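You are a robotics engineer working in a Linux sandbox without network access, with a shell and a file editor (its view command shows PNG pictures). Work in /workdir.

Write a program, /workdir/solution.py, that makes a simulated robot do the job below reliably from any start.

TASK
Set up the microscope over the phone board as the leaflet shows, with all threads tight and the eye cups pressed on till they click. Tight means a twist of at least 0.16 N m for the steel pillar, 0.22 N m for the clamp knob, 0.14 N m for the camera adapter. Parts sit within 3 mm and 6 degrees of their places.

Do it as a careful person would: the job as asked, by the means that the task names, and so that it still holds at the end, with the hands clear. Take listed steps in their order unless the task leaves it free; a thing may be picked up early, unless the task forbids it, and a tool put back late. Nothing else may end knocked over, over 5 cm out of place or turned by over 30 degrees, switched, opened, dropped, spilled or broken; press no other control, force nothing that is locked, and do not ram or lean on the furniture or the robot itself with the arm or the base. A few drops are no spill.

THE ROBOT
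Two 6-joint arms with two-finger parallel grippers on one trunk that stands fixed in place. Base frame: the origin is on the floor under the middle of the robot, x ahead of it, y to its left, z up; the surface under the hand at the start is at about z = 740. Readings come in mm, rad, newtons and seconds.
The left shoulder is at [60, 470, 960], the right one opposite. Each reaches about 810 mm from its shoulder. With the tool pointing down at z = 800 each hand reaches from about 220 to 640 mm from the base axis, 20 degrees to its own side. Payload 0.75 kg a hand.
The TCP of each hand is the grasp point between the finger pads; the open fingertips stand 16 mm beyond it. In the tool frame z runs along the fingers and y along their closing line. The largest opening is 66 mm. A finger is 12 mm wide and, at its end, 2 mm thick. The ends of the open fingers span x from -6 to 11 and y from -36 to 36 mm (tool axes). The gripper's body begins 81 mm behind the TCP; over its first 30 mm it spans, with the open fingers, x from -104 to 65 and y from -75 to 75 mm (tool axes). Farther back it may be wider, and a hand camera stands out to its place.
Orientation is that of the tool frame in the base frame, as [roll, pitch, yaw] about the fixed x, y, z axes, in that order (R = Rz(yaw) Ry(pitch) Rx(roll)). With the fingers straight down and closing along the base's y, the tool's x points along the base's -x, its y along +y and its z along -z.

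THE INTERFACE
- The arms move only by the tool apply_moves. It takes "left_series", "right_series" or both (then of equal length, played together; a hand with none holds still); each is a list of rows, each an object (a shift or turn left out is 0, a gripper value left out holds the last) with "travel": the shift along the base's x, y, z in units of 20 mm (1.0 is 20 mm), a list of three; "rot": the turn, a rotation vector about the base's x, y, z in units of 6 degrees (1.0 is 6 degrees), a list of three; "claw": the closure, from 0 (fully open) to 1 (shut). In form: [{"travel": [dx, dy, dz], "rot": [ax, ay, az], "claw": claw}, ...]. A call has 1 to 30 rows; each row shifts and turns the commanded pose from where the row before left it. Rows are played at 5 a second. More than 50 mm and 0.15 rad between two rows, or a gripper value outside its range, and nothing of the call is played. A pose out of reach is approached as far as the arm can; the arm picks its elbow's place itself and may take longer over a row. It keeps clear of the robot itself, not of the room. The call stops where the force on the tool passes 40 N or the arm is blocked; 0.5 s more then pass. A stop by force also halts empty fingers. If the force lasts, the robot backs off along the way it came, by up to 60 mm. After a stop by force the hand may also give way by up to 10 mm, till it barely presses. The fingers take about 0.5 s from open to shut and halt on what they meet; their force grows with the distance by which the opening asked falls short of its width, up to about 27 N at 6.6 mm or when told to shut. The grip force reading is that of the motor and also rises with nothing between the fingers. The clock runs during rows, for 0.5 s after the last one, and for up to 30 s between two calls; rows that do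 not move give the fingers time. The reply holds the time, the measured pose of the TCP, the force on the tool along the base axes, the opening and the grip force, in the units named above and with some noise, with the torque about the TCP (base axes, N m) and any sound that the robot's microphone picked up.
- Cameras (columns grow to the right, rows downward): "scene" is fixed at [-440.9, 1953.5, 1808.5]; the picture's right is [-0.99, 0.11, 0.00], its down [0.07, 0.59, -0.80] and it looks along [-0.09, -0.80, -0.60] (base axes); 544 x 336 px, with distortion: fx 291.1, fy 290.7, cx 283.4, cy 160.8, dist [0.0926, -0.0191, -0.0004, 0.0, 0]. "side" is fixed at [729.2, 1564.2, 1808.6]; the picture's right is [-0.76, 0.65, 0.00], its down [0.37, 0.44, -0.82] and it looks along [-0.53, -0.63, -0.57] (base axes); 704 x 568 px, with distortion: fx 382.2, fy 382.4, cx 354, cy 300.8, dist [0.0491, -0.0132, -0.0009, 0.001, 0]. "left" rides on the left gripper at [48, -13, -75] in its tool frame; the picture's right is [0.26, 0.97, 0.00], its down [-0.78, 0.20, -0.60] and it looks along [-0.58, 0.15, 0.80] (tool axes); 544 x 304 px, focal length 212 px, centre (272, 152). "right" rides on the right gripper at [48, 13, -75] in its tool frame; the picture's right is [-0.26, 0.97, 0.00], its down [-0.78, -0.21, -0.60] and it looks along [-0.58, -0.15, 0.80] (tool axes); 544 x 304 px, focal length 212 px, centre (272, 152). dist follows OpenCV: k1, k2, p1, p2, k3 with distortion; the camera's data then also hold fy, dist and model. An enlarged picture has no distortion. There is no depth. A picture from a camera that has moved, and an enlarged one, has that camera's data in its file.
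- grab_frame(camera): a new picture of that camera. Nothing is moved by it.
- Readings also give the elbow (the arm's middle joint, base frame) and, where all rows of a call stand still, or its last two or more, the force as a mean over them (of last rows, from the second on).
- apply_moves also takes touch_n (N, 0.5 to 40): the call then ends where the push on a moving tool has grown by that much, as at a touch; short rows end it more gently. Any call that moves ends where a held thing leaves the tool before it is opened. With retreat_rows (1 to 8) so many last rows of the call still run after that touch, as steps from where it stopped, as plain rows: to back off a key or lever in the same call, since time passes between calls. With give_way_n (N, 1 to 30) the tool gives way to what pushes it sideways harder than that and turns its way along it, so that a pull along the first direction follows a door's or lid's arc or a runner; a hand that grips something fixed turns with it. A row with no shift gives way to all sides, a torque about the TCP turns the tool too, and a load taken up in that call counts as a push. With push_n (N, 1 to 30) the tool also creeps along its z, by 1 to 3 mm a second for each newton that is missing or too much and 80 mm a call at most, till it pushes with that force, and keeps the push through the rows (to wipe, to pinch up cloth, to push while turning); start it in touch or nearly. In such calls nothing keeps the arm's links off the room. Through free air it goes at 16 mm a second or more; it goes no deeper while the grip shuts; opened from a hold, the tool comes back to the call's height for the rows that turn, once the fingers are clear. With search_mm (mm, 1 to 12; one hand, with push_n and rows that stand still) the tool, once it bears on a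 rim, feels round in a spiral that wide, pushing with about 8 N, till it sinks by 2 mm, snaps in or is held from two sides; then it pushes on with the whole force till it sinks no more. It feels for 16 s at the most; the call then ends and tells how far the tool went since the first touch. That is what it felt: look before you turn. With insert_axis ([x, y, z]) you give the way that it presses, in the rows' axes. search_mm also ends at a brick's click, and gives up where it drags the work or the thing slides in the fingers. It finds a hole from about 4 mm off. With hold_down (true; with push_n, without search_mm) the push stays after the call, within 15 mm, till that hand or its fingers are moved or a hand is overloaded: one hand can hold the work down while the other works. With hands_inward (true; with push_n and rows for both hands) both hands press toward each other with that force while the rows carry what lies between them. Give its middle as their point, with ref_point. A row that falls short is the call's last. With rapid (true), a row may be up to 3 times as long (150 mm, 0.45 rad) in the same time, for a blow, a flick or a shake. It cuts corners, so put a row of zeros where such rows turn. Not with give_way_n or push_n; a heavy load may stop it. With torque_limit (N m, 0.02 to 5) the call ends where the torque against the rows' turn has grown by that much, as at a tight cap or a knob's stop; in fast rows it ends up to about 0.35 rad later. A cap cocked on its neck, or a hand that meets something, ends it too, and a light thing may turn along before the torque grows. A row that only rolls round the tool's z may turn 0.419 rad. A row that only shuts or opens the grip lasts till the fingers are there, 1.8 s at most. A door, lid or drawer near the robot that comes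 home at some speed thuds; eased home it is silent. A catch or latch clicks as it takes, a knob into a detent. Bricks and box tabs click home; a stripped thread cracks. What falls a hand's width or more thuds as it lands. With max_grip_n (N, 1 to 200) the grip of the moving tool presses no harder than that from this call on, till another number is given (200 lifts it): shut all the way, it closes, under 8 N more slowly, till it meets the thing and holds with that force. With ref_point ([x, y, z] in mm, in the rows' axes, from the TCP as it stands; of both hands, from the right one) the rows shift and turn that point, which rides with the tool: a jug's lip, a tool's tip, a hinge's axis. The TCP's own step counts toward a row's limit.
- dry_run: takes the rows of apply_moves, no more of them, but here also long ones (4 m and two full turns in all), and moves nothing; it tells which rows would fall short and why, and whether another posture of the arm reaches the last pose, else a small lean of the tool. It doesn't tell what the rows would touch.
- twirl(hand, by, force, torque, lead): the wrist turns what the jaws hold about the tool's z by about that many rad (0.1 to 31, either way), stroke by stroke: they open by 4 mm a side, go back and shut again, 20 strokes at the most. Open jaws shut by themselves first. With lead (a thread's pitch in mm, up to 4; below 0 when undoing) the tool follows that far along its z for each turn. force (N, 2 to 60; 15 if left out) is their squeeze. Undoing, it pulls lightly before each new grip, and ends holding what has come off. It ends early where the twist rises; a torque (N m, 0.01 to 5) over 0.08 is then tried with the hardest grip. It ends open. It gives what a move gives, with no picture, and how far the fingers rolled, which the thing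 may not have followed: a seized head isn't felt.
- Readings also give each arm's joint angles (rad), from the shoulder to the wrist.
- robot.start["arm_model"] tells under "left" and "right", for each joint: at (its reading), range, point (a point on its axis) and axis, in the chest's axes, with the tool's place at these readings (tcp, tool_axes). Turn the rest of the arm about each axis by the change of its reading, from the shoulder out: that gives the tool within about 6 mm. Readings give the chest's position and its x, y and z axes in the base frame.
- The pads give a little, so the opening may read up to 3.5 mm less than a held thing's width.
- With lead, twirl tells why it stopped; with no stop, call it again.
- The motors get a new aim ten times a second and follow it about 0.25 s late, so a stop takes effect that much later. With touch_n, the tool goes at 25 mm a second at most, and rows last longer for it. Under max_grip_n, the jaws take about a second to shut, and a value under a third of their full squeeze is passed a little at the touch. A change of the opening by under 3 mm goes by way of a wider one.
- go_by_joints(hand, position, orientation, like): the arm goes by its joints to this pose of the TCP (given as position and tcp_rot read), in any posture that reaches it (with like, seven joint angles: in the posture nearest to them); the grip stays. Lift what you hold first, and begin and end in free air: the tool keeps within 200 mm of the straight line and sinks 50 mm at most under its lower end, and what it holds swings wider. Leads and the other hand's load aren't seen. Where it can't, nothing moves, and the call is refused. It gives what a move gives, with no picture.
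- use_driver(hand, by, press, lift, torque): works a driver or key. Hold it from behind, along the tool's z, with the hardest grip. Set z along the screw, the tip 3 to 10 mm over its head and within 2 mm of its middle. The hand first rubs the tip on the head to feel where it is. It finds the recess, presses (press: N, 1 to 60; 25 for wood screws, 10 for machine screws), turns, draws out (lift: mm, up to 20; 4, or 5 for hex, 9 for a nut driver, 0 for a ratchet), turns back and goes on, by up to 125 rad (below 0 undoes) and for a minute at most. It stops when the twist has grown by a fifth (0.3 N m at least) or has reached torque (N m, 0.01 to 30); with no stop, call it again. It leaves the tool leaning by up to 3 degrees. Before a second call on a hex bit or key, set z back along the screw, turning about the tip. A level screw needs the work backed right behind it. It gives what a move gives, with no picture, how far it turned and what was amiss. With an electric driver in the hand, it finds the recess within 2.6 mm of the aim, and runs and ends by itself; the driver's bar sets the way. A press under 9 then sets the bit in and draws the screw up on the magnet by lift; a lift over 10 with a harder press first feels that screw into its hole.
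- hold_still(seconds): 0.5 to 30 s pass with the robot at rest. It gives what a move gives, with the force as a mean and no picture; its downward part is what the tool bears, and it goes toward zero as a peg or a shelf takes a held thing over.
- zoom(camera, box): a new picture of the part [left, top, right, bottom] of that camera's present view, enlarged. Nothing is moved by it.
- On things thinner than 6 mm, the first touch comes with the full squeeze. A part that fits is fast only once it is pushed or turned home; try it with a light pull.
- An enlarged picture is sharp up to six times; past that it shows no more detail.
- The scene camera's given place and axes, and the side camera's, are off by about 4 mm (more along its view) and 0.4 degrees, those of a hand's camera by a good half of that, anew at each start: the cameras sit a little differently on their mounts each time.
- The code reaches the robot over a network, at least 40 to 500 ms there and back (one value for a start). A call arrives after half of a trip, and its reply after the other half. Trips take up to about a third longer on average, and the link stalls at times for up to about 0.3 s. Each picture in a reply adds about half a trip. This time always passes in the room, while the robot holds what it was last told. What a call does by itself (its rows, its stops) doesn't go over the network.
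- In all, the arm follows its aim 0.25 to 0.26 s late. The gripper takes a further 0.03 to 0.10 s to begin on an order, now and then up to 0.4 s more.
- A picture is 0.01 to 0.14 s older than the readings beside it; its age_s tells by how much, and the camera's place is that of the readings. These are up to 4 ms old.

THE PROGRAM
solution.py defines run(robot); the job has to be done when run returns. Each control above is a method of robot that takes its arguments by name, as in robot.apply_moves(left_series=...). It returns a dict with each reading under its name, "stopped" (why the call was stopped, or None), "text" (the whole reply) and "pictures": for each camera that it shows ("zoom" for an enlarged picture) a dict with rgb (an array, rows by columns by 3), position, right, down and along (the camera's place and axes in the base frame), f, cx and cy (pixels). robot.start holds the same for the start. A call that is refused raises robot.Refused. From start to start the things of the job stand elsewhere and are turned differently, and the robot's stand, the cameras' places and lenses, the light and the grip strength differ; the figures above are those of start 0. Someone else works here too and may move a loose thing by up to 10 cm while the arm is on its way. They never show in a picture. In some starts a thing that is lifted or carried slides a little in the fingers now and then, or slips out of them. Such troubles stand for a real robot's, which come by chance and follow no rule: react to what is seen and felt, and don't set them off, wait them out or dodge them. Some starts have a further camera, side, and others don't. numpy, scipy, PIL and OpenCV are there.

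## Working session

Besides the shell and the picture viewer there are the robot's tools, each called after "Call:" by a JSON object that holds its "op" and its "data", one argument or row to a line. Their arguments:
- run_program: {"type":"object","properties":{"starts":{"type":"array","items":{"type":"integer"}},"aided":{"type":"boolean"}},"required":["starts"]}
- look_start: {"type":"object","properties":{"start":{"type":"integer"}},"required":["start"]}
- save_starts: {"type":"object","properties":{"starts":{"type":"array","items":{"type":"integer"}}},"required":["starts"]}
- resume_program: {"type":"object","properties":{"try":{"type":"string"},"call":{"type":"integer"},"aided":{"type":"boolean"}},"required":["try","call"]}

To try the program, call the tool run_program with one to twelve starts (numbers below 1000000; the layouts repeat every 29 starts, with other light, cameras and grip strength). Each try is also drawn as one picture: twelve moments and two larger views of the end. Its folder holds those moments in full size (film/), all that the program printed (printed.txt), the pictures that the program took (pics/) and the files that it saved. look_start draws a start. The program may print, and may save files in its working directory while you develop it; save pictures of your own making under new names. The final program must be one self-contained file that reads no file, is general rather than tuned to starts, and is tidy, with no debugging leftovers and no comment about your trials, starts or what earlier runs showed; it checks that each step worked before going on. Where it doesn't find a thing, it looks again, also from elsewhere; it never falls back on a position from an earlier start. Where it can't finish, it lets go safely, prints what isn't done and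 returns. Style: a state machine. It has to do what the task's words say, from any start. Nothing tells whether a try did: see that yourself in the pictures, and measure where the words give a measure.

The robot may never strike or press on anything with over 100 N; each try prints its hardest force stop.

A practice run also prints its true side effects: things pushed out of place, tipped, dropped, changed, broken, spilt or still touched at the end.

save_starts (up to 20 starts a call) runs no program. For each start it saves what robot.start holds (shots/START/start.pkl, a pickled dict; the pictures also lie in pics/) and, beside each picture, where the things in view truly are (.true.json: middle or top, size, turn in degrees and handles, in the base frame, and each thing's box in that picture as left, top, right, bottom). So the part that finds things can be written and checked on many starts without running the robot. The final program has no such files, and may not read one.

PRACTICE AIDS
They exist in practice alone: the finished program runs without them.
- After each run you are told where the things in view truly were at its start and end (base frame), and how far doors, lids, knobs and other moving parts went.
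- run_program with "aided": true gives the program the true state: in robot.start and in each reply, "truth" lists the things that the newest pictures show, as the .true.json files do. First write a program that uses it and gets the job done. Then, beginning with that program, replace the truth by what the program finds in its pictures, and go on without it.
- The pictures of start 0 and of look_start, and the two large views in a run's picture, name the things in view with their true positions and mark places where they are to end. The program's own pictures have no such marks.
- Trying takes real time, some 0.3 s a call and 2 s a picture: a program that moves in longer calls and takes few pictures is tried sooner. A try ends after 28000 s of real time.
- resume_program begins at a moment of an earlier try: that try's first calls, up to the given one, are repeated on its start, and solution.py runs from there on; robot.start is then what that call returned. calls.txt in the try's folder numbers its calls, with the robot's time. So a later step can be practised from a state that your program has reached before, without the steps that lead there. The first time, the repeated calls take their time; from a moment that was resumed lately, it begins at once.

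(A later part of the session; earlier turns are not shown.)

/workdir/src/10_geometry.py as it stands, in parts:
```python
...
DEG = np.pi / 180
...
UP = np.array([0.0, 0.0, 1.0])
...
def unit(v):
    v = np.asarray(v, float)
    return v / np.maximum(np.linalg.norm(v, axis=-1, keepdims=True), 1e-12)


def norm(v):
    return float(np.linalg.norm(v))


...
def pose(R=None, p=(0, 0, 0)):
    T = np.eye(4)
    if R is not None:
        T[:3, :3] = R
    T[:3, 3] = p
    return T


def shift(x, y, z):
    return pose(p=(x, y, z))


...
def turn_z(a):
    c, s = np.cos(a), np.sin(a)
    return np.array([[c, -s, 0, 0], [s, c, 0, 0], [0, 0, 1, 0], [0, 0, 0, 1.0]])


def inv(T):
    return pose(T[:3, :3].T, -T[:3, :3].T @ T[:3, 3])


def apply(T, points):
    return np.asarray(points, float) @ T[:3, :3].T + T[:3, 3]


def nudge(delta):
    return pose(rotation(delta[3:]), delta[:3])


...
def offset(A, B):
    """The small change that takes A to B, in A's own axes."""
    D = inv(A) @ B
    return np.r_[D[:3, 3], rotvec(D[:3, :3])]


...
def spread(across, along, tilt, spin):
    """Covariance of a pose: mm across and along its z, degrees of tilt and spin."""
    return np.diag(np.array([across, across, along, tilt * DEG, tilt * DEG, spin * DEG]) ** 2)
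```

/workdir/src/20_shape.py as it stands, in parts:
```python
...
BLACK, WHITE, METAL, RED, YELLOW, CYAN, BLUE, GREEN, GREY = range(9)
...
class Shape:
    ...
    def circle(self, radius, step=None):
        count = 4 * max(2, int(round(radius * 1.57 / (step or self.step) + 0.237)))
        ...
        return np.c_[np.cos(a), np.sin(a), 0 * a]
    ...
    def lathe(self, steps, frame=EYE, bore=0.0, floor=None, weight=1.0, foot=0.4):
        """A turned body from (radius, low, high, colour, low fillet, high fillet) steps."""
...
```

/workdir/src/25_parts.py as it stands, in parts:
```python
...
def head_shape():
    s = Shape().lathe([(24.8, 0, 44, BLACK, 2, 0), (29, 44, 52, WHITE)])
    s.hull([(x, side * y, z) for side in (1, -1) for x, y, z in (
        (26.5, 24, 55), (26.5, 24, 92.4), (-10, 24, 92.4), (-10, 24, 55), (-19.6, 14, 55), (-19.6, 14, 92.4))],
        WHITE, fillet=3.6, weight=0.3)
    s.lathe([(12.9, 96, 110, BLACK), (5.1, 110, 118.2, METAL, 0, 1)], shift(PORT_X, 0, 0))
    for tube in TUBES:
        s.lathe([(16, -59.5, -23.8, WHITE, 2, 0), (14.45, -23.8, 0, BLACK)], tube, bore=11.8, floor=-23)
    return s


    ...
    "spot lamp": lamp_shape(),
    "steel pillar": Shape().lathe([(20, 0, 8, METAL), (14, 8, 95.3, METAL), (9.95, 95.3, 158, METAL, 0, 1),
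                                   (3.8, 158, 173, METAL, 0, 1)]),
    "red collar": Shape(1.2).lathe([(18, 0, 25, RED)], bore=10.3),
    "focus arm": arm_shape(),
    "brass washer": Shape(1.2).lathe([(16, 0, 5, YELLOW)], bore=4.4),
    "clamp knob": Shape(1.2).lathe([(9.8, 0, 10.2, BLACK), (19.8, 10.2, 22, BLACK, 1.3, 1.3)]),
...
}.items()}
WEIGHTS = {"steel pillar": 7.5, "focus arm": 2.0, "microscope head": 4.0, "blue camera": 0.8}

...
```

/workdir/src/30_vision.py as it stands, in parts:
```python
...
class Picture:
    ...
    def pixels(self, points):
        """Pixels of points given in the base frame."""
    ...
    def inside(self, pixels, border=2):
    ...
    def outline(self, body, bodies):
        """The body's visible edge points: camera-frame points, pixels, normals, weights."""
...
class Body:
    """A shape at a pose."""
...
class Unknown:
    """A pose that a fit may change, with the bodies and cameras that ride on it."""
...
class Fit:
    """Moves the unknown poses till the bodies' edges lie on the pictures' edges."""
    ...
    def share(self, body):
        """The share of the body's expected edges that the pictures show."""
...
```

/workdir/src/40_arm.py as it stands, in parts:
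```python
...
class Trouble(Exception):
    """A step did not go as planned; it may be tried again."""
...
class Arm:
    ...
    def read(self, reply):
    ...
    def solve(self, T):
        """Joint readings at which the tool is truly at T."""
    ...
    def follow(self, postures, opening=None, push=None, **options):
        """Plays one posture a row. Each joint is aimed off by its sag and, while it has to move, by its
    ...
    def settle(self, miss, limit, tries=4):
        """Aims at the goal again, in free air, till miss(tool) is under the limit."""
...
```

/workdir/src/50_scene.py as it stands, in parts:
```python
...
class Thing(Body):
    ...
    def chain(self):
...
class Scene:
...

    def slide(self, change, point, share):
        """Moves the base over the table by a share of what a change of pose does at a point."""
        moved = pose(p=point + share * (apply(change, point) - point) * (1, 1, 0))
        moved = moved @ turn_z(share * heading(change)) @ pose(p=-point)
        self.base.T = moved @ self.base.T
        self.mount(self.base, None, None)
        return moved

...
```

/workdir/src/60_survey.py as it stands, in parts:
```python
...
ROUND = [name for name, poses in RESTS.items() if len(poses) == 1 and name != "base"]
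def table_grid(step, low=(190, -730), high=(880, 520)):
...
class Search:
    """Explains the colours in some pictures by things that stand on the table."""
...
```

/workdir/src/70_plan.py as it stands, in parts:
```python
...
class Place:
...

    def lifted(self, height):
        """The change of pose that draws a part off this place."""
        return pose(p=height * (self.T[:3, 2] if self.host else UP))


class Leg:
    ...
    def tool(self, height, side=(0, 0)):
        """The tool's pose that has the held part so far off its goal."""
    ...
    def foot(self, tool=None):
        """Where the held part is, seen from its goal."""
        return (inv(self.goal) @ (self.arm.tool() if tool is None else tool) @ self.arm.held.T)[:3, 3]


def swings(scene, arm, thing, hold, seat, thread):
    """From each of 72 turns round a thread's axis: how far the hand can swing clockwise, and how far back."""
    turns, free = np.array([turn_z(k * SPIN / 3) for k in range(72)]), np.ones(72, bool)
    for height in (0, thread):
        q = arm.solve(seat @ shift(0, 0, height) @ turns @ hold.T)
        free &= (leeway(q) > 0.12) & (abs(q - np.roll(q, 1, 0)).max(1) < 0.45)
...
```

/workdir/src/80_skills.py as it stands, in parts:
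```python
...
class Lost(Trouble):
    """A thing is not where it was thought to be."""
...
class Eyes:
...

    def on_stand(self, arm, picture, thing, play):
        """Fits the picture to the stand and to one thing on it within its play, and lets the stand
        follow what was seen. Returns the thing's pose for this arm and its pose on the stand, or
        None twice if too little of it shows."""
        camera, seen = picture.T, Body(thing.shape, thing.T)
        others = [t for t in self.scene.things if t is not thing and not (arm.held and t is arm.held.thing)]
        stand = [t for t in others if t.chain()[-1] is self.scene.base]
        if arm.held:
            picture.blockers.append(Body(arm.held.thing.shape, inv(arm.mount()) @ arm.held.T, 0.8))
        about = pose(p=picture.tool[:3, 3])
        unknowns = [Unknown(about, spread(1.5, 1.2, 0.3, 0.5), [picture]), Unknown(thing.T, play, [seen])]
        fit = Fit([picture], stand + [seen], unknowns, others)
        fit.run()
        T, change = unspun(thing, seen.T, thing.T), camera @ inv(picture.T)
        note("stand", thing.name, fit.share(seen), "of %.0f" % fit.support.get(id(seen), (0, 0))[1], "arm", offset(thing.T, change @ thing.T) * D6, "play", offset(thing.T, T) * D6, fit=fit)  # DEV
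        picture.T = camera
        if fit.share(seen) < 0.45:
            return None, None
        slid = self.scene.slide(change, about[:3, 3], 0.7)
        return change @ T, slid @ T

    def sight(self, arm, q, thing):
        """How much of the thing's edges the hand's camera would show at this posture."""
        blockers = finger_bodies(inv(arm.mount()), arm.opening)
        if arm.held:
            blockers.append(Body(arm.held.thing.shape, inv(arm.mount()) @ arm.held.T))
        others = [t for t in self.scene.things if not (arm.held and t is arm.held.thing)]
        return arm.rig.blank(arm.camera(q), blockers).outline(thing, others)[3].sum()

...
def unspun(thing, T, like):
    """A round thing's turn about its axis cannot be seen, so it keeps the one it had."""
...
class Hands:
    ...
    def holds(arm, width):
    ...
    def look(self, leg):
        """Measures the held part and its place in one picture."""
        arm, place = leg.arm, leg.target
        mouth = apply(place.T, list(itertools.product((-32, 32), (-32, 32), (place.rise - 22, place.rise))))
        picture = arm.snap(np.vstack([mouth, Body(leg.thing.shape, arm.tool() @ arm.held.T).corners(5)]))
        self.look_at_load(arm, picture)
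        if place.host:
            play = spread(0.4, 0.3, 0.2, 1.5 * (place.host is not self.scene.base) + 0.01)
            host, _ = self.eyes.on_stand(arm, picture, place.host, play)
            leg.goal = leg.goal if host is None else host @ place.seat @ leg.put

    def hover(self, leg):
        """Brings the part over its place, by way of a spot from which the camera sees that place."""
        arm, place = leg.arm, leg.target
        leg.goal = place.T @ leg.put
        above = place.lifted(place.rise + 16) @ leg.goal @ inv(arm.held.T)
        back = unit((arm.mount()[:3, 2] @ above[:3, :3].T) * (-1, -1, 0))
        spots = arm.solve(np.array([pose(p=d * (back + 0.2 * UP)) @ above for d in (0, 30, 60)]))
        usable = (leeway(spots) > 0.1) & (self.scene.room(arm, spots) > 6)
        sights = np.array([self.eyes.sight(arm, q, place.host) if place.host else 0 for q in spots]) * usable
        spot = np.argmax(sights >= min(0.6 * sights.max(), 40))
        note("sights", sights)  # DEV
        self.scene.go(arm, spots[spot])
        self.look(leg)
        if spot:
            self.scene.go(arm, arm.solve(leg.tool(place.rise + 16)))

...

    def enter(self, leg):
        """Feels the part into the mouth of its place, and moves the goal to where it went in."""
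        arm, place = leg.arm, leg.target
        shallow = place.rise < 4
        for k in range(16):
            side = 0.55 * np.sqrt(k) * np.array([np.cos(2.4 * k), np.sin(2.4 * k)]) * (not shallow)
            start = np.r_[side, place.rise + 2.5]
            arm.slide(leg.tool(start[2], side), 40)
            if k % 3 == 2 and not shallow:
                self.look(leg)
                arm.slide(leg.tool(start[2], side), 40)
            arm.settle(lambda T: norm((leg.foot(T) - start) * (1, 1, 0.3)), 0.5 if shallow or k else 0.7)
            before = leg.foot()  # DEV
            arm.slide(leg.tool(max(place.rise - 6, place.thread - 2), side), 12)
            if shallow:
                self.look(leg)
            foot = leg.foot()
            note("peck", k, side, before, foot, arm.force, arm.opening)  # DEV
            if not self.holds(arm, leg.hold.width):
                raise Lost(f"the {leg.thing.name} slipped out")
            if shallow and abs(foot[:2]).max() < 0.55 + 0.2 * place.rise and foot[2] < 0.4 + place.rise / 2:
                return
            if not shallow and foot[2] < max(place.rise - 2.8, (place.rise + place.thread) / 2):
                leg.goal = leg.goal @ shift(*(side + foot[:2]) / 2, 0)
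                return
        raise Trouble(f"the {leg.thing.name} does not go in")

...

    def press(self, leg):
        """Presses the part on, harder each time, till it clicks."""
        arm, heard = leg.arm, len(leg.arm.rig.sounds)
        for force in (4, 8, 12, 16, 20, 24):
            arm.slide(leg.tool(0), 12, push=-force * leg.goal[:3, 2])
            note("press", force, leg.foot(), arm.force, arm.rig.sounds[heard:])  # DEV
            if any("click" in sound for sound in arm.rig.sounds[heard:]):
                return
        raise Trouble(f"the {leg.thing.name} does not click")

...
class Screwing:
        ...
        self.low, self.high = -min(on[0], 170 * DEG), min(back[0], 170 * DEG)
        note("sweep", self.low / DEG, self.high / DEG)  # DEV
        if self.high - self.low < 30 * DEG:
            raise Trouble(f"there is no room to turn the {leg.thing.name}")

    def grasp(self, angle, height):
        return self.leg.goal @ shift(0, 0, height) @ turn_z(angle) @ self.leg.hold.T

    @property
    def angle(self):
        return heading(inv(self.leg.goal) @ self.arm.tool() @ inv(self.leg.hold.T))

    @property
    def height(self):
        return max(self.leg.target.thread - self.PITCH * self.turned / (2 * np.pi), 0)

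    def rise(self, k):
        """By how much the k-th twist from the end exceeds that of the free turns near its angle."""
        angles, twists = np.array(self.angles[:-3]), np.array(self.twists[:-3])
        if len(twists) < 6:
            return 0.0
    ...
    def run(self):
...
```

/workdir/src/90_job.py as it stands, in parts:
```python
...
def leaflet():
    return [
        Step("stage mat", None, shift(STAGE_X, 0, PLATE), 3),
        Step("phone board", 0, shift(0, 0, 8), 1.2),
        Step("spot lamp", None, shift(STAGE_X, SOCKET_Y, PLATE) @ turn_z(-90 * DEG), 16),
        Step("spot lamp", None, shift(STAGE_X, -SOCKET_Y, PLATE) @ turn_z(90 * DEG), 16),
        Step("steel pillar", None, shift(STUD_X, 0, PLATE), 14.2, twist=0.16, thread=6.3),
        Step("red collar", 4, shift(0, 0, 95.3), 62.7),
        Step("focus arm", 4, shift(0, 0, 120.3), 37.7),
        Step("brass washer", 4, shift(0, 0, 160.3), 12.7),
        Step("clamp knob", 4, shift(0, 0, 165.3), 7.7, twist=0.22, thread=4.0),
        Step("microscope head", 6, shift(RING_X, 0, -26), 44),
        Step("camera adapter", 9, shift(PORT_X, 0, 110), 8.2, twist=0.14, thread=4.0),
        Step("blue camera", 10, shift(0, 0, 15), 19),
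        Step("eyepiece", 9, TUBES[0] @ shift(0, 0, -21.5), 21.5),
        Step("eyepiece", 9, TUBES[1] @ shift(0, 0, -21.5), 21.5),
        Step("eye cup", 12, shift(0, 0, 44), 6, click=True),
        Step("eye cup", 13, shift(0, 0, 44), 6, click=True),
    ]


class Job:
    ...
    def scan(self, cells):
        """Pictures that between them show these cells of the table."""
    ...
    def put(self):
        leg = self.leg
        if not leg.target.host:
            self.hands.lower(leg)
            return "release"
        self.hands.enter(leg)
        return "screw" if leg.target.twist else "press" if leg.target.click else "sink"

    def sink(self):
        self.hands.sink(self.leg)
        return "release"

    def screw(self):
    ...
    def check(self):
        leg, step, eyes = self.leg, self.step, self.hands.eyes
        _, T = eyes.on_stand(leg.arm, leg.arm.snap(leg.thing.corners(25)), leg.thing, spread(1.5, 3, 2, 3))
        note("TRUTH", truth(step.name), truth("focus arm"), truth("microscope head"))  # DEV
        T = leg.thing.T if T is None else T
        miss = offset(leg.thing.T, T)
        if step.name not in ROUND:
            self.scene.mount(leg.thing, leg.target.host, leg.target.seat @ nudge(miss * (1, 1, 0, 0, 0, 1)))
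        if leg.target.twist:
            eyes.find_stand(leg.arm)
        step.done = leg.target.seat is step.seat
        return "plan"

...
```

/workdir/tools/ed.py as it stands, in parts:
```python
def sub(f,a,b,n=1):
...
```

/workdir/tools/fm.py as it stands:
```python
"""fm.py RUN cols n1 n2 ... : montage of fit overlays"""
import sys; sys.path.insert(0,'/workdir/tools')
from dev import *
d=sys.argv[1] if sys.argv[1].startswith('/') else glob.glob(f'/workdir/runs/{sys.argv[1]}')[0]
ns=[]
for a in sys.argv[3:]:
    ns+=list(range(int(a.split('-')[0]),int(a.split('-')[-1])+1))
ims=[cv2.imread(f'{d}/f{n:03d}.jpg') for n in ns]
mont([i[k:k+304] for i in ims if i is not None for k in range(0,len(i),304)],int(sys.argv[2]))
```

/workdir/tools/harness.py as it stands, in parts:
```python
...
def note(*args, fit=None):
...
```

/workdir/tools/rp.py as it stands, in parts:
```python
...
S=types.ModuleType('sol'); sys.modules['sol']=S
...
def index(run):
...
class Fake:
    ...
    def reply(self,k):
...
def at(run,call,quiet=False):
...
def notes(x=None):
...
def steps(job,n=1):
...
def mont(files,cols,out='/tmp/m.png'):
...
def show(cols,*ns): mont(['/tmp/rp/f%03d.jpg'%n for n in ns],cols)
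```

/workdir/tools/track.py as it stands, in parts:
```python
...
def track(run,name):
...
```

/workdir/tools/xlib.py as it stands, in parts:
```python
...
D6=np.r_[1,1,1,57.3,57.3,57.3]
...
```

```bash
cd /workdir && echo $PYTHONPATH; cat > tools/py <<EOF
#!/bin/bash
PYTHONPATH=/workdir/tools:$PYTHONPATH exec python3 "\$@"
EOF
chmod +x tools/py; tools/py - <<'EOF'
from rp import *
job=at('028_9',406); steps(job); notes()
job=at('028_14',44); steps(job); notes('found')
import json
for t in job.rig.robot._r.start['truth']: print(t['name'],t['centre'])
EOF
```

```text
[406 0s cpu1] sights [10. 5.79 0.6 ]
[408 0s cpu1] f001 hand clamp knob 0.74 [ 0.17 -0.04 -0.03 0.01 -0.14 -0. ] open 38.00
[408 0s cpu1] f002 stand steel pillar 0.57 of 16 arm [ 1.13 0.9 0.82 -0.28 -0.2 0.9 ] play [-0.04 -0.16 -0.14 0.12 -0.03 0. ]
[48 0s cpu2] scan left 391 161
[51 0s cpu2] scan left 307 96
[54 0s cpu2] scan left 261 59
[57 0s cpu3] scan left 232 30
[60 0s cpu3] scan left 185 13
[64 0s cpu3] scan left 168 4
[70 0s cpu4] scan right 90 86
[74 0s cpu4] scan right 36 32
[77 0s cpu4] scan right 15 11
[80 0s cpu5] scan right 6 2
[80 0s cpu6] f001 confirm leaflet [ 622.3 -223.15 740.52] 0.86
[80 0s cpu13] f002 confirm focus arm [516.32 290.81 740.5 ] 0.90
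[80 0s cpu13] f003 confirm microscope head [ 543.43 -611.9 740.95] 0.73
[80 0s cpu14] f004 confirm microscope head [ 543.74 -612.86 740.16] 0.20
[80 0s cpu14] f005 confirm steel pillar [ 512.41 -455.75 739.65] 0.30
[80 0s cpu15] f006 confirm steel pillar [ 881.23 -589.46 739.94] 0.03
[80 0s cpu15] f007 confirm steel pillar [278.75 178.75 739.97] 0.30
[80 0s cpu39] f008 confirm stage mat [274.8 -95.17 739.8 ] 0.87
[80 0s cpu40] f009 confirm lamp holder [ 518.64 -476.01 739.99] 0.82
[80 0s cpu40] f010 confirm blue camera [ 299.56 -383.97 740.44] 0.91
[80 0s cpu41] f011 confirm eye cup [ 290.85 -283.29 740.01] 0.86
[80 0s cpu41] f012 confirm spot lamp [ 426.29 -354.39 743.66] 0.80
[80 0s cpu41] f013 confirm spot lamp [ 426.82 -353.94 745.08] 0.47
[80 0s cpu42] f014 confirm clamp knob [490.72 105.94 740.02] 0.95
[80 0s cpu42] f015 confirm eyepiece [ 396.71 -435.13 739.66] 0.71
[80 0s cpu43] f016 confirm steel pillar [ 881.23 -589.46 739.94] 0.03
[80 0s cpu43] f017 confirm spot lamp [ 224.75 -541.1 744.15] 0.77
[80 0s cpu43] f018 confirm eyepiece [ 525.39 -376.88 739.8 ] 0.77
[80 0s cpu43] f019 confirm spot lamp [ 193.79 -688.7 746.17] 0.29
[80 0s cpu44] f020 confirm spot lamp [ 190.76 -594.72 743.35] 0.25
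[80 0s cpu44] f021 confirm spot lamp [ 192.51 -445.74 745.37] 0.29
[80 0s cpu44] f022 confirm spot lamp [ 225.52 -540.98 745.44] 0.47
[80 0s cpu44] f023 confirm eye cup [ 592.8 -498.04 738.91] 0.85
[80 0s cpu45] f024 confirm steel pillar [264.28 159.63 739.46] 0.30
[80 0s cpu45] f025 confirm brass washer [571.36 123.31 739.94] 0.92
[80 0s cpu46] f026 confirm phone board [ 201.25 -645.86 751.31] 0.18
[80 0s cpu46] f027 confirm phone board [ 198.54 -647.03 751.75] 0.19
[80 0s cpu46] f028 confirm phone board [ 198.12 -610.23 751.67] 0.18
[80 0s cpu47] f029 confirm phone board [ 197.94 -621.75 752.06] 0.17
[80 0s cpu47] f030 confirm phone board [ 197.36 -468.6 751.29] 0.23
[80 0s cpu47] f031 confirm red collar [368.12 95.27 739.91] 0.91
[80 0s cpu47] f032 confirm phone board [ 197.29 -473.6 751.61] 0.21
[80 0s cpu48] f033 confirm camera adapter [ 192.64 -642.94 739.98] 0.01
[80 0s cpu54] f034 confirm steel pillar [ 881.23 -589.46 739.94] 0.03
[80 0s cpu54] f035 confirm steel pillar [886.54 522.42 740.07] 0.06
[80 0s cpu54] f036 confirm phone board [ 198.12 -610.23 751.67] 0.18
[80 0s cpu55] f037 confirm phone board [ 198.2 -623.76 751.88] 0.16
[80 0s cpu55] f038 confirm phone board [ 201.36 -659.57 751.47] 0.16
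[80 0s cpu55] f039 confirm phone board [ 198.47 -663.36 751.7 ] 0.18
[80 0s cpu56] f040 confirm phone board [ 197.79 -516.07 751.9 ] 0.24
[80 0s cpu56] f041 confirm steel pillar [883.8 464.74 739.97] 0.04
[80 0s cpu56] f042 confirm phone board [ 197.55 -499.42 751.87] 0.17
[80 0s cpu56] f043 confirm camera adapter [ 192.64 -642.94 739.98] 0.01
[80 0s cpu57] f044 confirm camera adapter [ 186.45 -660.68 740.09] 0.01
[80 0s cpu57] f045 confirm camera adapter [ 192.18 -444.73 740.07] 0.10
[80 0s cpu63] f046 confirm steel pillar [ 881.23 -589.46 739.94] 0.03
[80 0s cpu63] f047 confirm steel pillar [886.54 522.42 740.07] 0.06
[80 0s cpu63] f048 confirm phone board [ 198.12 -610.23 751.67] 0.18
[80 0s cpu64] f049 confirm phone board [ 198.2 -623.76 751.88] 0.16
[80 0s cpu64] f050 confirm phone board [ 201.36 -659.57 751.47] 0.16
[80 0s cpu64] f051 confirm phone board [ 198.47 -663.36 751.7 ] 0.18
[80 0s cpu64] f052 confirm steel pillar [883.8 464.74 739.97] 0.04
[80 0s cpu65] f053 confirm phone board [ 197.88 -592.97 751.85] 0.20
[80 0s cpu65] f054 confirm phone board [ 197.31 -562.25 751.62] 0.23
[80 0s cpu65] f055 confirm camera adapter [ 192.64 -642.94 739.98] 0.01
[80 0s cpu65] f056 confirm camera adapter [ 186.45 -660.68 740.09] 0.01
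[80 0s cpu66] f057 confirm camera adapter [ 192.18 -444.73 740.07] 0.10
[80 0s cpu66] blocks [(array([-200., -945., 0.]), array([1200., -742., 1600.])), (array([ 190., -730., 740.]), array([ 196., -526., 785.])), (array([238., 140., 740.]), array([310., 212., 785.])), (array([520., 362., 740
stage mat [277.0, -97.0, 745.0]
phone board [280.0, 175.0, 754.0]
red collar [374.0, 92.0, 752.0]
focus arm [524.0, 232.0, 760.0]
brass washer [576.0, 116.0, 742.0]
microscope head [551.0, -623.0, 804.0]
eyepiece [526.0, -381.0, 765.0]
eyepiece [397.0, -438.0, 765.0]
blue camera [301.0, -387.0, 767.0]
spot lamp [256.0, -514.0, 748.0]
spot lamp [404.0, -326.0, 748.0]
steel pillar [521.0, -12.0, 826.0]
clamp knob [497.0, 100.0, 751.0]
eye cup [293.0, -286.0, 748.0]
eye cup [592.0, -503.0, 748.0]
camera adapter [476.0, -321.0, 757.0]
```

```bash
cd /workdir && cat tools/sv.py; tools/py - <<'EOF'
from rp import *
job=at('028_14',44)
cells = S.table_grid(35, (215, -660), (740, 450)).reshape(-1, 3)
pics=job.scan(cells)
se=S.Search(pics,[job.scene.base])
print(se.low)
ims=[]
for p,o in zip(pics,se.odds):
    im=p.rgb[...,::-1].copy()
    n=0
    for pt in ([521,-12,826],[280,175,754],[476,-321,757]):
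        px=p.pixels(np.array(pt,float))
        if p.inside(px,0): cv2.circle(im,tuple(px.astype(int).tolist()),25,(0,0,255),1); n+=1
    if n:
        t=cv2.resize(np.clip(128+o[-1]*55,0,255).astype(np.uint8),im.shape[1::-1]); m=cv2.resize(np.clip(128+o[S.METAL]*55,0,255).astype(np.uint8),im.shape[1::-1])
        ims+= [im[::-1,::-1],np.dstack([t]*3)[::-1,::-1],np.dstack([m]*3)[::-1,::-1]]
mont(ims,3)
EOF
```

```text
"""survey pictures of a run"""
import sys; sys.path.insert(0,'/workdir/tools')
from data import *
def survey(run):
    out=[]
    for d in pickle.load(open(f'/workdir/runs/{run}/survey.pkl','rb')):
        p=Picture(dict(rgb=cv2.imdecode(d['rgb'],1),f=d['f'],cx=d['centre'][0]+0.5,cy=d['centre'][1]+0.5),d['T'],[Body(s,T,1.0) for s,T in zip(FINGERS.values(),d['blockers'])],d['tint'])
        out.append(p)
    return out
if __name__=='__main__':
    P=survey(sys.argv[1]); ims=[]
    for p in P:
        im=p.rgb[...,::-1].copy()
        if len(sys.argv)>2:
            x=np.array([float(v) for v in sys.argv[2].split(',')]); px=p.pixels(x)
            if not p.inside(px,-30): continue
            cv2.circle(im,tuple(px.astype(int).tolist()),30,(0,0,255),1)
        ims.append(im[::-1,::-1])
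    mont(ims,2 if len(ims)<7 else 4)
[ 175. -745.]
```

View /tmp/m.png

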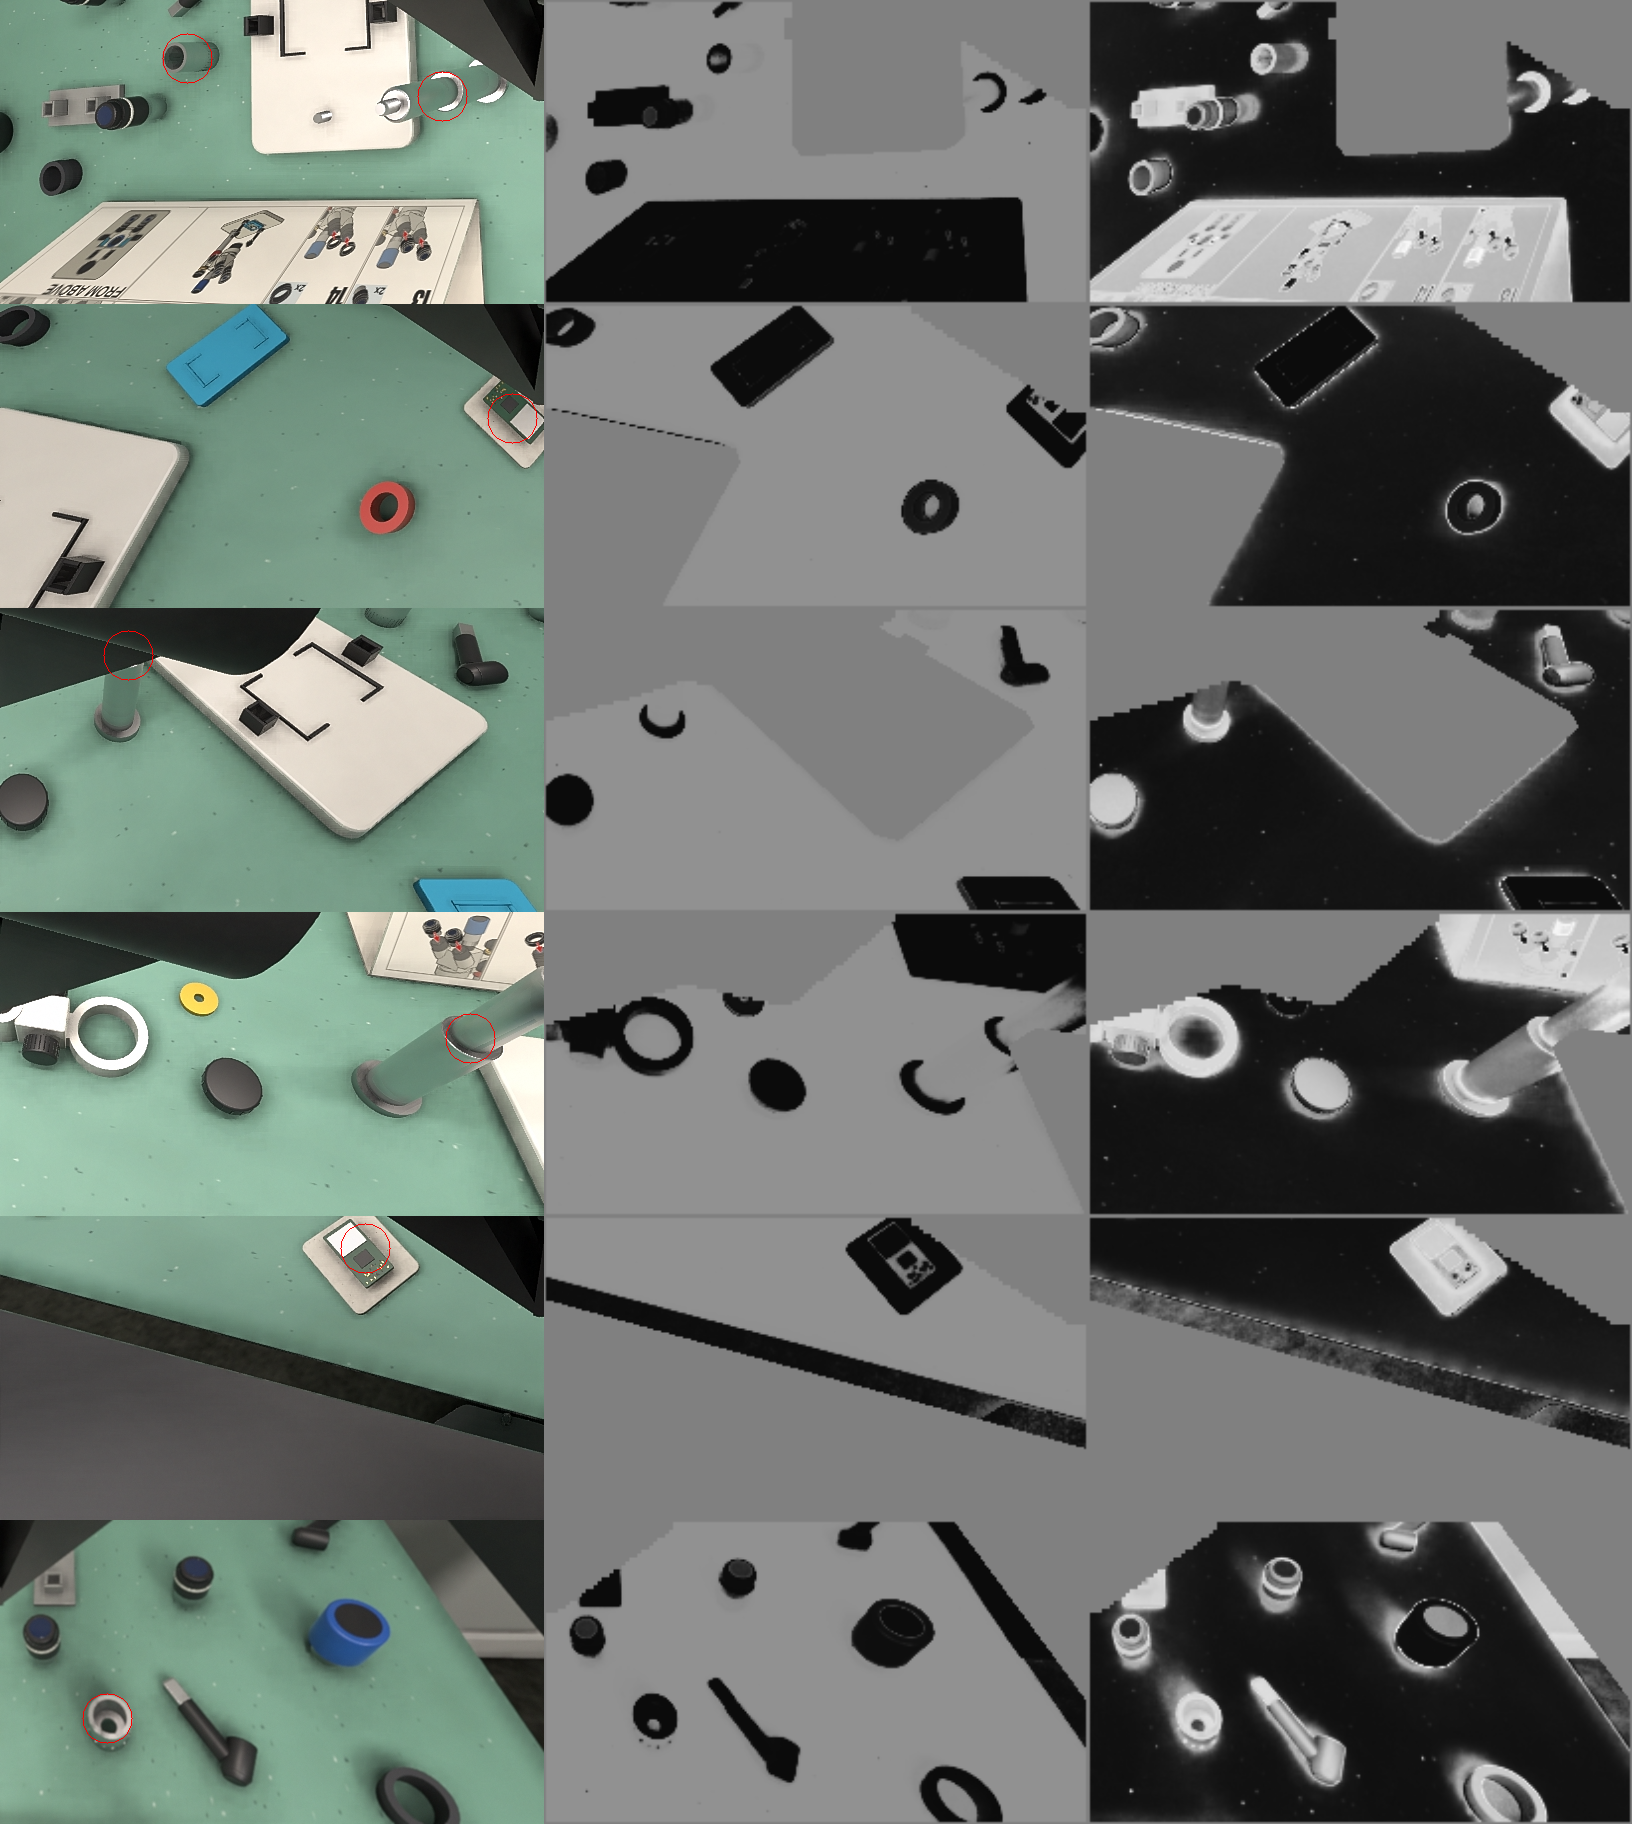

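```bash
cd /workdir && python3 tools/fm.py 028_start9 2 111-114 && python3 tools/n.py 028_9 295 392 -x 'STATE|REPLY'
```

```text
295 f092 table focus arm 0.52 [2.22 0.71 0.6 0.25 0.51 0.9]
295 plan focus arm right tilt 22 hold 20 total 0.75 pick 0.20 put 0.46 stop 0 [540.77 -116.87 878.3]
298 f093 table focus arm 0.66 [-3.35 -0.62 -0.19 -0.19 0.99 -0.39]
306 close 34.80 36 33.00
307 lifted lag [1.15 -11.34 11.38 0.79 1.53 -4.94] [5.6 -0.4 -5.8]
308 f094 hand focus arm 0.87 [-0.98 -0.27 -0.67 0.08 2.46 1.85] open 34.80
308 sights [0. 0. 0.]
310 f095 hand focus arm 0.85 [5.01 1.18 0.24 3.19 -13.79 -1.98] open 34.30
310 f096 stand steel pillar 0.00 of 0 arm [-0. 0. -0. 0. 0. 0.] play [0. 0. 0. 0. 0. -0.]
316 peck 0 [0. 0.] [0.15 -0.05 38.4] [-0.13 0.44 37.87] [-0.4 0.3 -2.8] 34.30
322 peck 1 [-0.41 0.37] [1.3 1.66 39.76] [1.7 1.36 40.09] [8.2 6.3 3.1] 34.30
324 f097 hand focus arm 0.86 [0.14 -0.06 0.01 -0.1 -0.22 -0.04] open 34.30
324 f098 stand steel pillar 0.00 of 0 arm [-0. 0. -0. 0. 0. 0.] play [0. 0. 0. 0. 0. -0.]
330 peck 2 [0.07 -0.77] [1.67 1.34 44.21] [0.42 0.13 35.53] [6.6 5. -0.3] 34.30
336 peck 3 [0.58 0.76] [1.07 0.82 39.37] [1.29 0.74 39.24] [5.5 4.2 1.4] 34.30
342 peck 4 [-1.08 -0.19] [-0.51 -0.05 42.46] [-0. 0.4 30.48] [3.3 1.7 -1.8] 34.30
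343 sink 30.48 [0.52 0.39 12.67] [4.9 3.1 -0.2] 34.30
344 sink 12.67 [0.59 0.21 0.86] [-2.1 -2.5 0.5] 34.30
347 f099 stand focus arm 0.83 of 102 arm [-0.27 -0.23 -0.12 0.13 -0. -0.02] play [-0.09 0.7 0.95 0.41 -0.34 -0.03]
347 TRUTH [([490.0, -116.0, 898.0], -91.0, 1, [877.0, 919.0])] [([490.0, -116.0, 898.0], -91.0, 1, [877.0, 919.0])] [([438.0, -308.0, 804.0], -5.0, 0, [740.0, 868.0])]
347 plan brass washer right tilt 22 hold 5 total 5.09 pick 2.98 put 1.34 stop 0 [540.58 -117.15 918.3]
350 f100 table brass washer 0.92 [-1.2 0. 0.45 -0.06 0.15 0.]
358 close 29.60 32 33.00
359 lifted lag [-0.17 -0.73 -4.26 -2.36 4.69 4.06] [2. 5.7 -1.9]
360 f101 hand brass washer 0.91 [3.6 0.09 0.65 0.01 0.83 0.] open 29.60
360 sights [12.2 0.83 6.33]
363 f102 hand brass washer 0.87 [0.35 -0.07 -0.45 0.1 -0.18 -0.] open 29.60
363 f103 stand steel pillar 0.47 of 27 arm [0.09 -0.44 -0.42 0.03 -0.25 -0.07] play [-0.03 0.14 -0.01 -0.1 -0.02 0.]
368 peck 0 [0. 0.] [-0.35 0.35 14.2] [0.64 1.01 9.1] [4.1 2.1 1.5] 29.60
369 sink 9.10 [1.25 0.72 1.32] [-0.1 0.4 4.3] 29.60
370 sink 1.32 [1.32 0.6 1.22] [-0.2 -0.9 4.5] 29.60
373 f104 stand brass washer 0.84 of 66 arm [0.26 0.23 0.42 0.16 0.11 0.11] play [0.5 1.25 0.25 -0.19 -0.94 0.]
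373 TRUTH [([543.0, -116.0, 921.0], 53.0, 1, [918.0, 924.0])] [([490.0, -116.0, 898.0], -91.0, 1, [877.0, 919.0])] [([438.0, -308.0, 804.0], -5.0, 0, [740.0, 868.0])]
373 plan clamp knob left tilt 0 hold 2 total 9.35 pick 0.52 put 0.56 stop 7 [268. 104. 740.]
377 f105 table clamp knob 0.88 [0.71 0.36 0.08 -0.07 -0.07 -0.]
382 close 38.20 39.60 33.00
383 lifted lag [0.62 -1.43 -1.02 -3.24 -1.16 3.32] [2. -0.5 -2.8]
384 f106 hand clamp knob 0.79 [0.17 0.08 1.02 0.59 -0.21 0.] open 38.20
384 sights [0 0 0]
387 f107 hand clamp knob 0.74 [-0.15 0.08 0.11 -0.01 0.17 -0.] open 38.20
392 f108 table clamp knob 0.78 [-0.28 -0.1 0.26 -0.01 -0.04 -0.]
392 plan clamp knob right tilt 45 hold 6 total 2.85 pick 0.64 put 1.80 stop 0 [540.25 -117.49 923.3]
```

View /tmp/m.png

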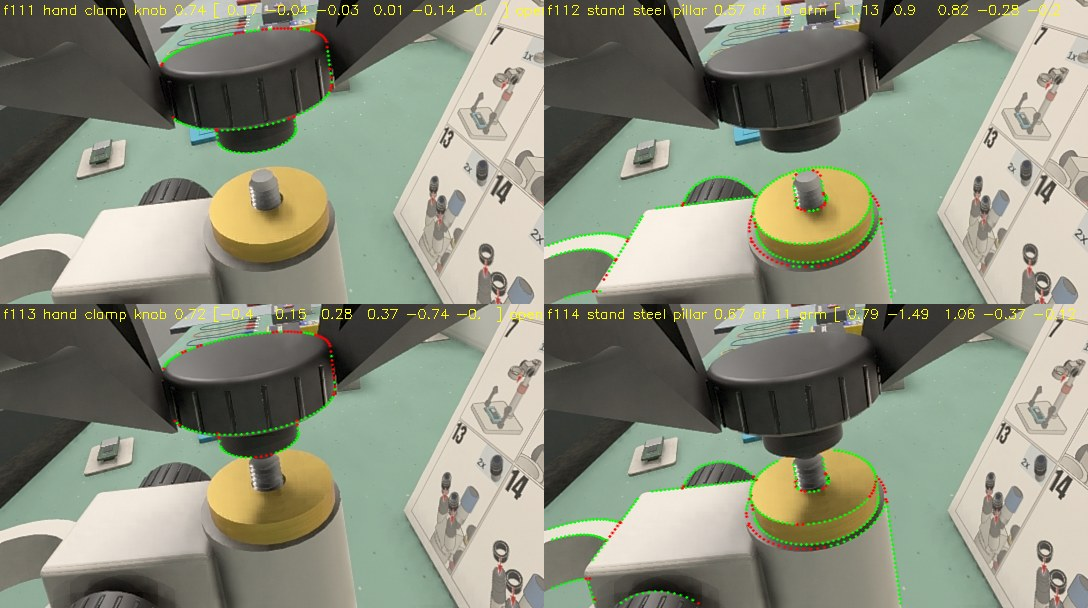

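```bash
cd /workdir && cat tools/ed.py && tools/py - <<'EOF'
from ed import sub
import re
sub('25','''(9.95, 95.3, 158, METAL, 0, 1),
                                   (3.8, 158, 173, METAL, 0, 1)]),''','''(9.95, 95.3, 159.3, METAL, 0, 1.3),
                                   (3.9, 159.3, 170.3, METAL), (3.1, 170.3, 173, METAL)]),''')
sub('25','Shape(1.2).lathe([(16, 0, 5, YELLOW)], bore=4.4)','Shape(1.2).lathe([(16, 0, 5, YELLOW)], bore=4.7)')
sub('25','(5.1, 110, 118.2, METAL, 0, 1)]','(5, 110, 115.7, METAL), (3.9, 115.7, 118.2, METAL)]')
sub('25','''WEIGHTS =''','''PLAY = {"stage mat": spread(0.5, 0.2, 0.2, 0.8), "phone board": spread(0.8, 0.3, 0.3, 1.5),
        "spot lamp": spread(0.3, 0.3, 1, 1.5), "focus arm": spread(0.25, 0.3, 0.35, 1.5),
        "brass washer": spread(0.9, 0.3, 0.4, 0.01), "microscope head": spread(1.2, 0.4, 0.4, 1.5)}
WEIGHTS =''')
s=open('src/80_skills.py').read()
a=s.index('    def on_stand('); b=s.index('    def sight(')
s=s[:a]+'''    def on_stand(self, arm, picture, thing, play):
        """Fits the picture to the stand, with each part within its play, and lets the stand follow what
        was seen. Returns one thing's pose for this arm and its pose on the stand, or None twice if too
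        little of it shows."""
        camera, scene = picture.T, self.scene
        others = [t for t in scene.things if not (arm.held and t is arm.held.thing)]
        stand = {t: Body(t.shape, t.T) for t in others if t.chain()[-1] is scene.base}
        others = [stand.get(t, t) for t in others]
        if arm.held:
            picture.blockers.append(Body(arm.held.thing.shape, inv(arm.mount()) @ arm.held.T, 0.8))
        about = pose(p=picture.tool[:3, 3])
        unknowns = [Unknown(about, spread(1.5, 1.2, 0.3, 0.5), [picture])]
        movers = {t: next((h for h in t.chain() if h is thing or h.name in PLAY), None) for t in stand}
        for mover in [t for t in stand if movers[t] is t]:
            riders = [stand[t] for t in stand if movers[t] is mover]
            if mover is thing or sum(picture.outline(rider, others)[3].sum() for rider in riders) > 3:
                unknowns.append(Unknown(mover.T, play if mover is thing else PLAY[mover.name], riders))
        fit, seen = Fit([picture], list(stand.values()), unknowns, others), stand[thing]
        fit.run()
        T, change = unspun(thing, seen.T, thing.T), camera @ inv(picture.T)
        note("stand", thing.name, fit.share(seen), "of %.0f" % fit.support.get(id(seen), (0, 0))[1], "arm", offset(thing.T, change @ thing.T) * D6, "play", offset(thing.T, T) * D6, fit=fit)  # DEV
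        picture.T = camera
        if fit.share(seen) < 0.45:
            return None, None
        slid = scene.slide(change, about[:3, 3], 0.7)
        return change @ T, slid @ T

'''+s[b:]
a=s.index('    def enter('); b=s.index('    def press(')
s=s[:a]+'''    def insert(self, leg):
        """Feels the part into its place. Where it bears on the rim, it is lifted and tried a little aside."""
        arm, place = leg.arm, leg.target
        for k in range(14):
            side = 0.75 * np.sqrt(k) * np.array([np.cos(2.4 * k), np.sin(2.4 * k)]) * (not place.shallow)
            if k % 2:
                arm.slide(leg.tool(place.rise + 12), 40)
                self.look(leg)
            arm.slide(leg.tool(place.rise + 4, side), 30)
            arm.settle(lambda T: norm(leg.foot(T)[:2] - side), 0.7 if place.shallow else 1.2, 2)
            aimed, leg.goal = leg.goal, leg.goal @ shift(*side, 0)
            note("try", k, side, leg.foot())  # DEV
            if self.lay(leg) if place.shallow else self.feed(leg):
                return
            arm.slide(leg.tool(place.rise + 5), 25)
            leg.goal = aimed
        raise Trouble(f"the {leg.thing.name} does not go in")

    def lay(self, leg):
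        """Lowers a flat part between its rims, and sees whether it got there."""
        leg.arm.slide(leg.tool(-2), 10)
        self.look(leg)
        foot = leg.foot()
        note("  lay", foot, leg.arm.force)  # DEV
        return abs(foot[:2]).max() < 0.55 + 0.2 * leg.target.rise and foot[2] < 0.4 + leg.target.rise / 2

    def feed(self, leg):
        """Moves the part down its axis. Where it is held up, the hand gives way to the sides and
        pushes harder; tells whether the part got home."""
        arm, place, force = leg.arm, leg.target, 0.0
        height, bottom, deep = place.rise, place.thread, place.rise - 5
        for _ in range(16):
            step = 16 if height < deep else 2
            try:
                arm.slide(leg.tool(max(height - step, bottom - 1)), 8 + step,
                          push=-force * leg.goal[:3, 2] if force else None)
            except Blocked:
                force += 3.5
            before, height = height, leg.foot()[2]
            note("  feed", force, leg.foot(), offset(leg.goal, arm.tool() @ arm.held.T)[3:] / DEG, arm.force, arm.opening)  # DEV
            if not self.holds(arm, leg.hold.width):
                raise Lost(f"the {leg.thing.name} slipped out")
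            if force or height < deep:
                leg.comply()
            if height < before - 0.4 * min(step, 3):
                force = min(force, 3.5)
            elif force > 3 and height < bottom + min(2.5, (place.rise - bottom) / 2):
                return True
            elif force > (10 if height < deep else 6):
                return False
            else:
                force += 3.5
        return False

'''+s[b:]
open('src/80_skills.py','w').write(s)
sub('80','''            play = spread(0.4, 0.3, 0.2, 1.5 * (place.host is not self.scene.base) + 0.01)
            host, _ = self.eyes.on_stand(arm, picture, place.host, play)
''','''            host = self.eyes.track(arm, picture, place.host)
''')
sub('80','''    def sight(self''','''    def track(self, arm, picture, thing):
        """The pose of a part of the stand for this arm. A part that can turn on its seat keeps the turn seen."""
        root = next((t for t in thing.chain() if t.name in PLAY), thing)
        mount = inv(root.T) @ thing.T
        own, T = self.on_stand(arm, picture, root, PLAY.get(root.name, spread(0.15, 0.3, 0.1, 0.01)))
        if own is None:
            return None
        if root.name in PLAY:
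            self.scene.follow(root, T)
        return own @ mount

    def sight(self''')
sub('50','''    def slide(self, change''','''    def follow(self, thing, T):
        """Turns a mounted part on its seat to the pose at which it was seen. The head takes the focus arm along."""
        if thing.name == "microscope head":
            carrier = thing.host
            ring = apply(inv(carrier.T), T[:3, 3])
            self.mount(carrier, carrier.host, carrier.seat @ turn_z(np.arctan2(-ring[1], -ring[0])))
        slides = thing.name in ("stage mat", "phone board", "brass washer")
        self.mount(thing, thing.host, thing.seat @ nudge(offset(thing.T, T) * (slides, slides, 0, 0, 0, 1)))

    def slide(self, change''')
sub('80','''        back = unit((arm.mount()[:3, 2] @ above[:3, :3].T) * (-1, -1, 0))
        spots = arm.solve(np.array([pose(p=d * (back + 0.2 * UP)) @ above for d in (0, 30, 60)]))
''','''        back = unit((arm.mount()[:3, 2] @ above[:3, :3].T) * (-1, -1, 0))
        spots = arm.solve(np.array([pose(p=d * (apply(turn_z(a * DEG), back) + 0.2 * UP)) @ above for d, a in (
            (0, 0), (30, 0), (45, 70), (45, -70), (60, 0), (80, 70), (80, -70))]))
''')
sub('70','''    def lifted(self''','''    @property
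    def shallow(self):
        return self.rise < 4

    def lifted(self''')
sub('70','''@ self.arm.held.T)[:3, 3]
''','''@ self.arm.held.T)[:3, 3]

    def comply(self):
        """Moves the goal most of the way to where the place has pushed and tilted the part."""
        level = shift(0, 0, self.foot()[2])
        miss = offset(self.goal @ level, self.arm.tool() @ self.arm.held.T)
        self.goal = self.goal @ level @ nudge(miss * (0.6, 0.6, 0, 0.3, 0.3, 0)) @ inv(level)
''')
sub('90','''        self.hands.enter(leg)
        return "screw" if leg.target.twist else "press" if leg.target.click else "sink"

    def sink(self):
        self.hands.sink(self.leg)
        return "release"
''','''        self.hands.insert(leg)
        return "screw" if leg.target.twist else "press" if leg.target.click else "release"
''')
sub('90','''        miss = offset(leg.thing.T, T)
        if step.name not in ROUND:
            self.scene.mount(leg.thing, leg.target.host, leg.target.seat @ nudge(miss * (1, 1, 0, 0, 0, 1)))
''','''        if step.name in PLAY:
            self.scene.follow(leg.thing, T)
''')
sub('90','95.3), 62.7)','95.3), 64)'); sub('90','120.3), 37.7)','120.3), 39)')
EOF
tools/py - <<'EOF'
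from rp import *
import time
job=at('028_9',406); t=time.time(); steps(job); 
job.rig.robot._r.k=419; job.rig.right.read(job.rig.robot._r.reply(419)); job.hands.look(job.leg); print(time.time()-t)
notes(); show(2,2,4)
EOF
```

```text
def sub(f,a,b,n=1):
    import glob
    f=glob.glob(f'/workdir/src/{f}*')[0] if not f.startswith('/') else f
    s=open(f).read(); assert a in s,(f,a); open(f,'w').write(s.replace(a,b,n))
1.050325870513916
[406 0s cpu0] sights [17.38 11.53 0. 14.33 0.6 0. 13.5 ]
[408 0s cpu0] f001 hand clamp knob 0.74 [ 0.17 -0.04 -0.03 0.01 -0.14 -0. ] open 38.00
[408 0s cpu1] f002 stand steel pillar 0.40 of 29 arm [ 0.99 0.15 1.15 -0.07 -0.2 -0.01] play [ 0.02 0.02 0.09 -0.02 0.02 0. ]
[409 0s cpu1] f003 hand clamp knob 0.72 [-0.4 0.15 0.28 0.37 -0.74 -0. ] open 38.00
[409 0s cpu1] f004 stand steel pillar 0.41 of 19 arm [ 1.23 -0.37 1.13 -0.22 -0.21 -0.06] play [ 0.02 0.01 0.02 -0.01 0.02 -0. ]
```

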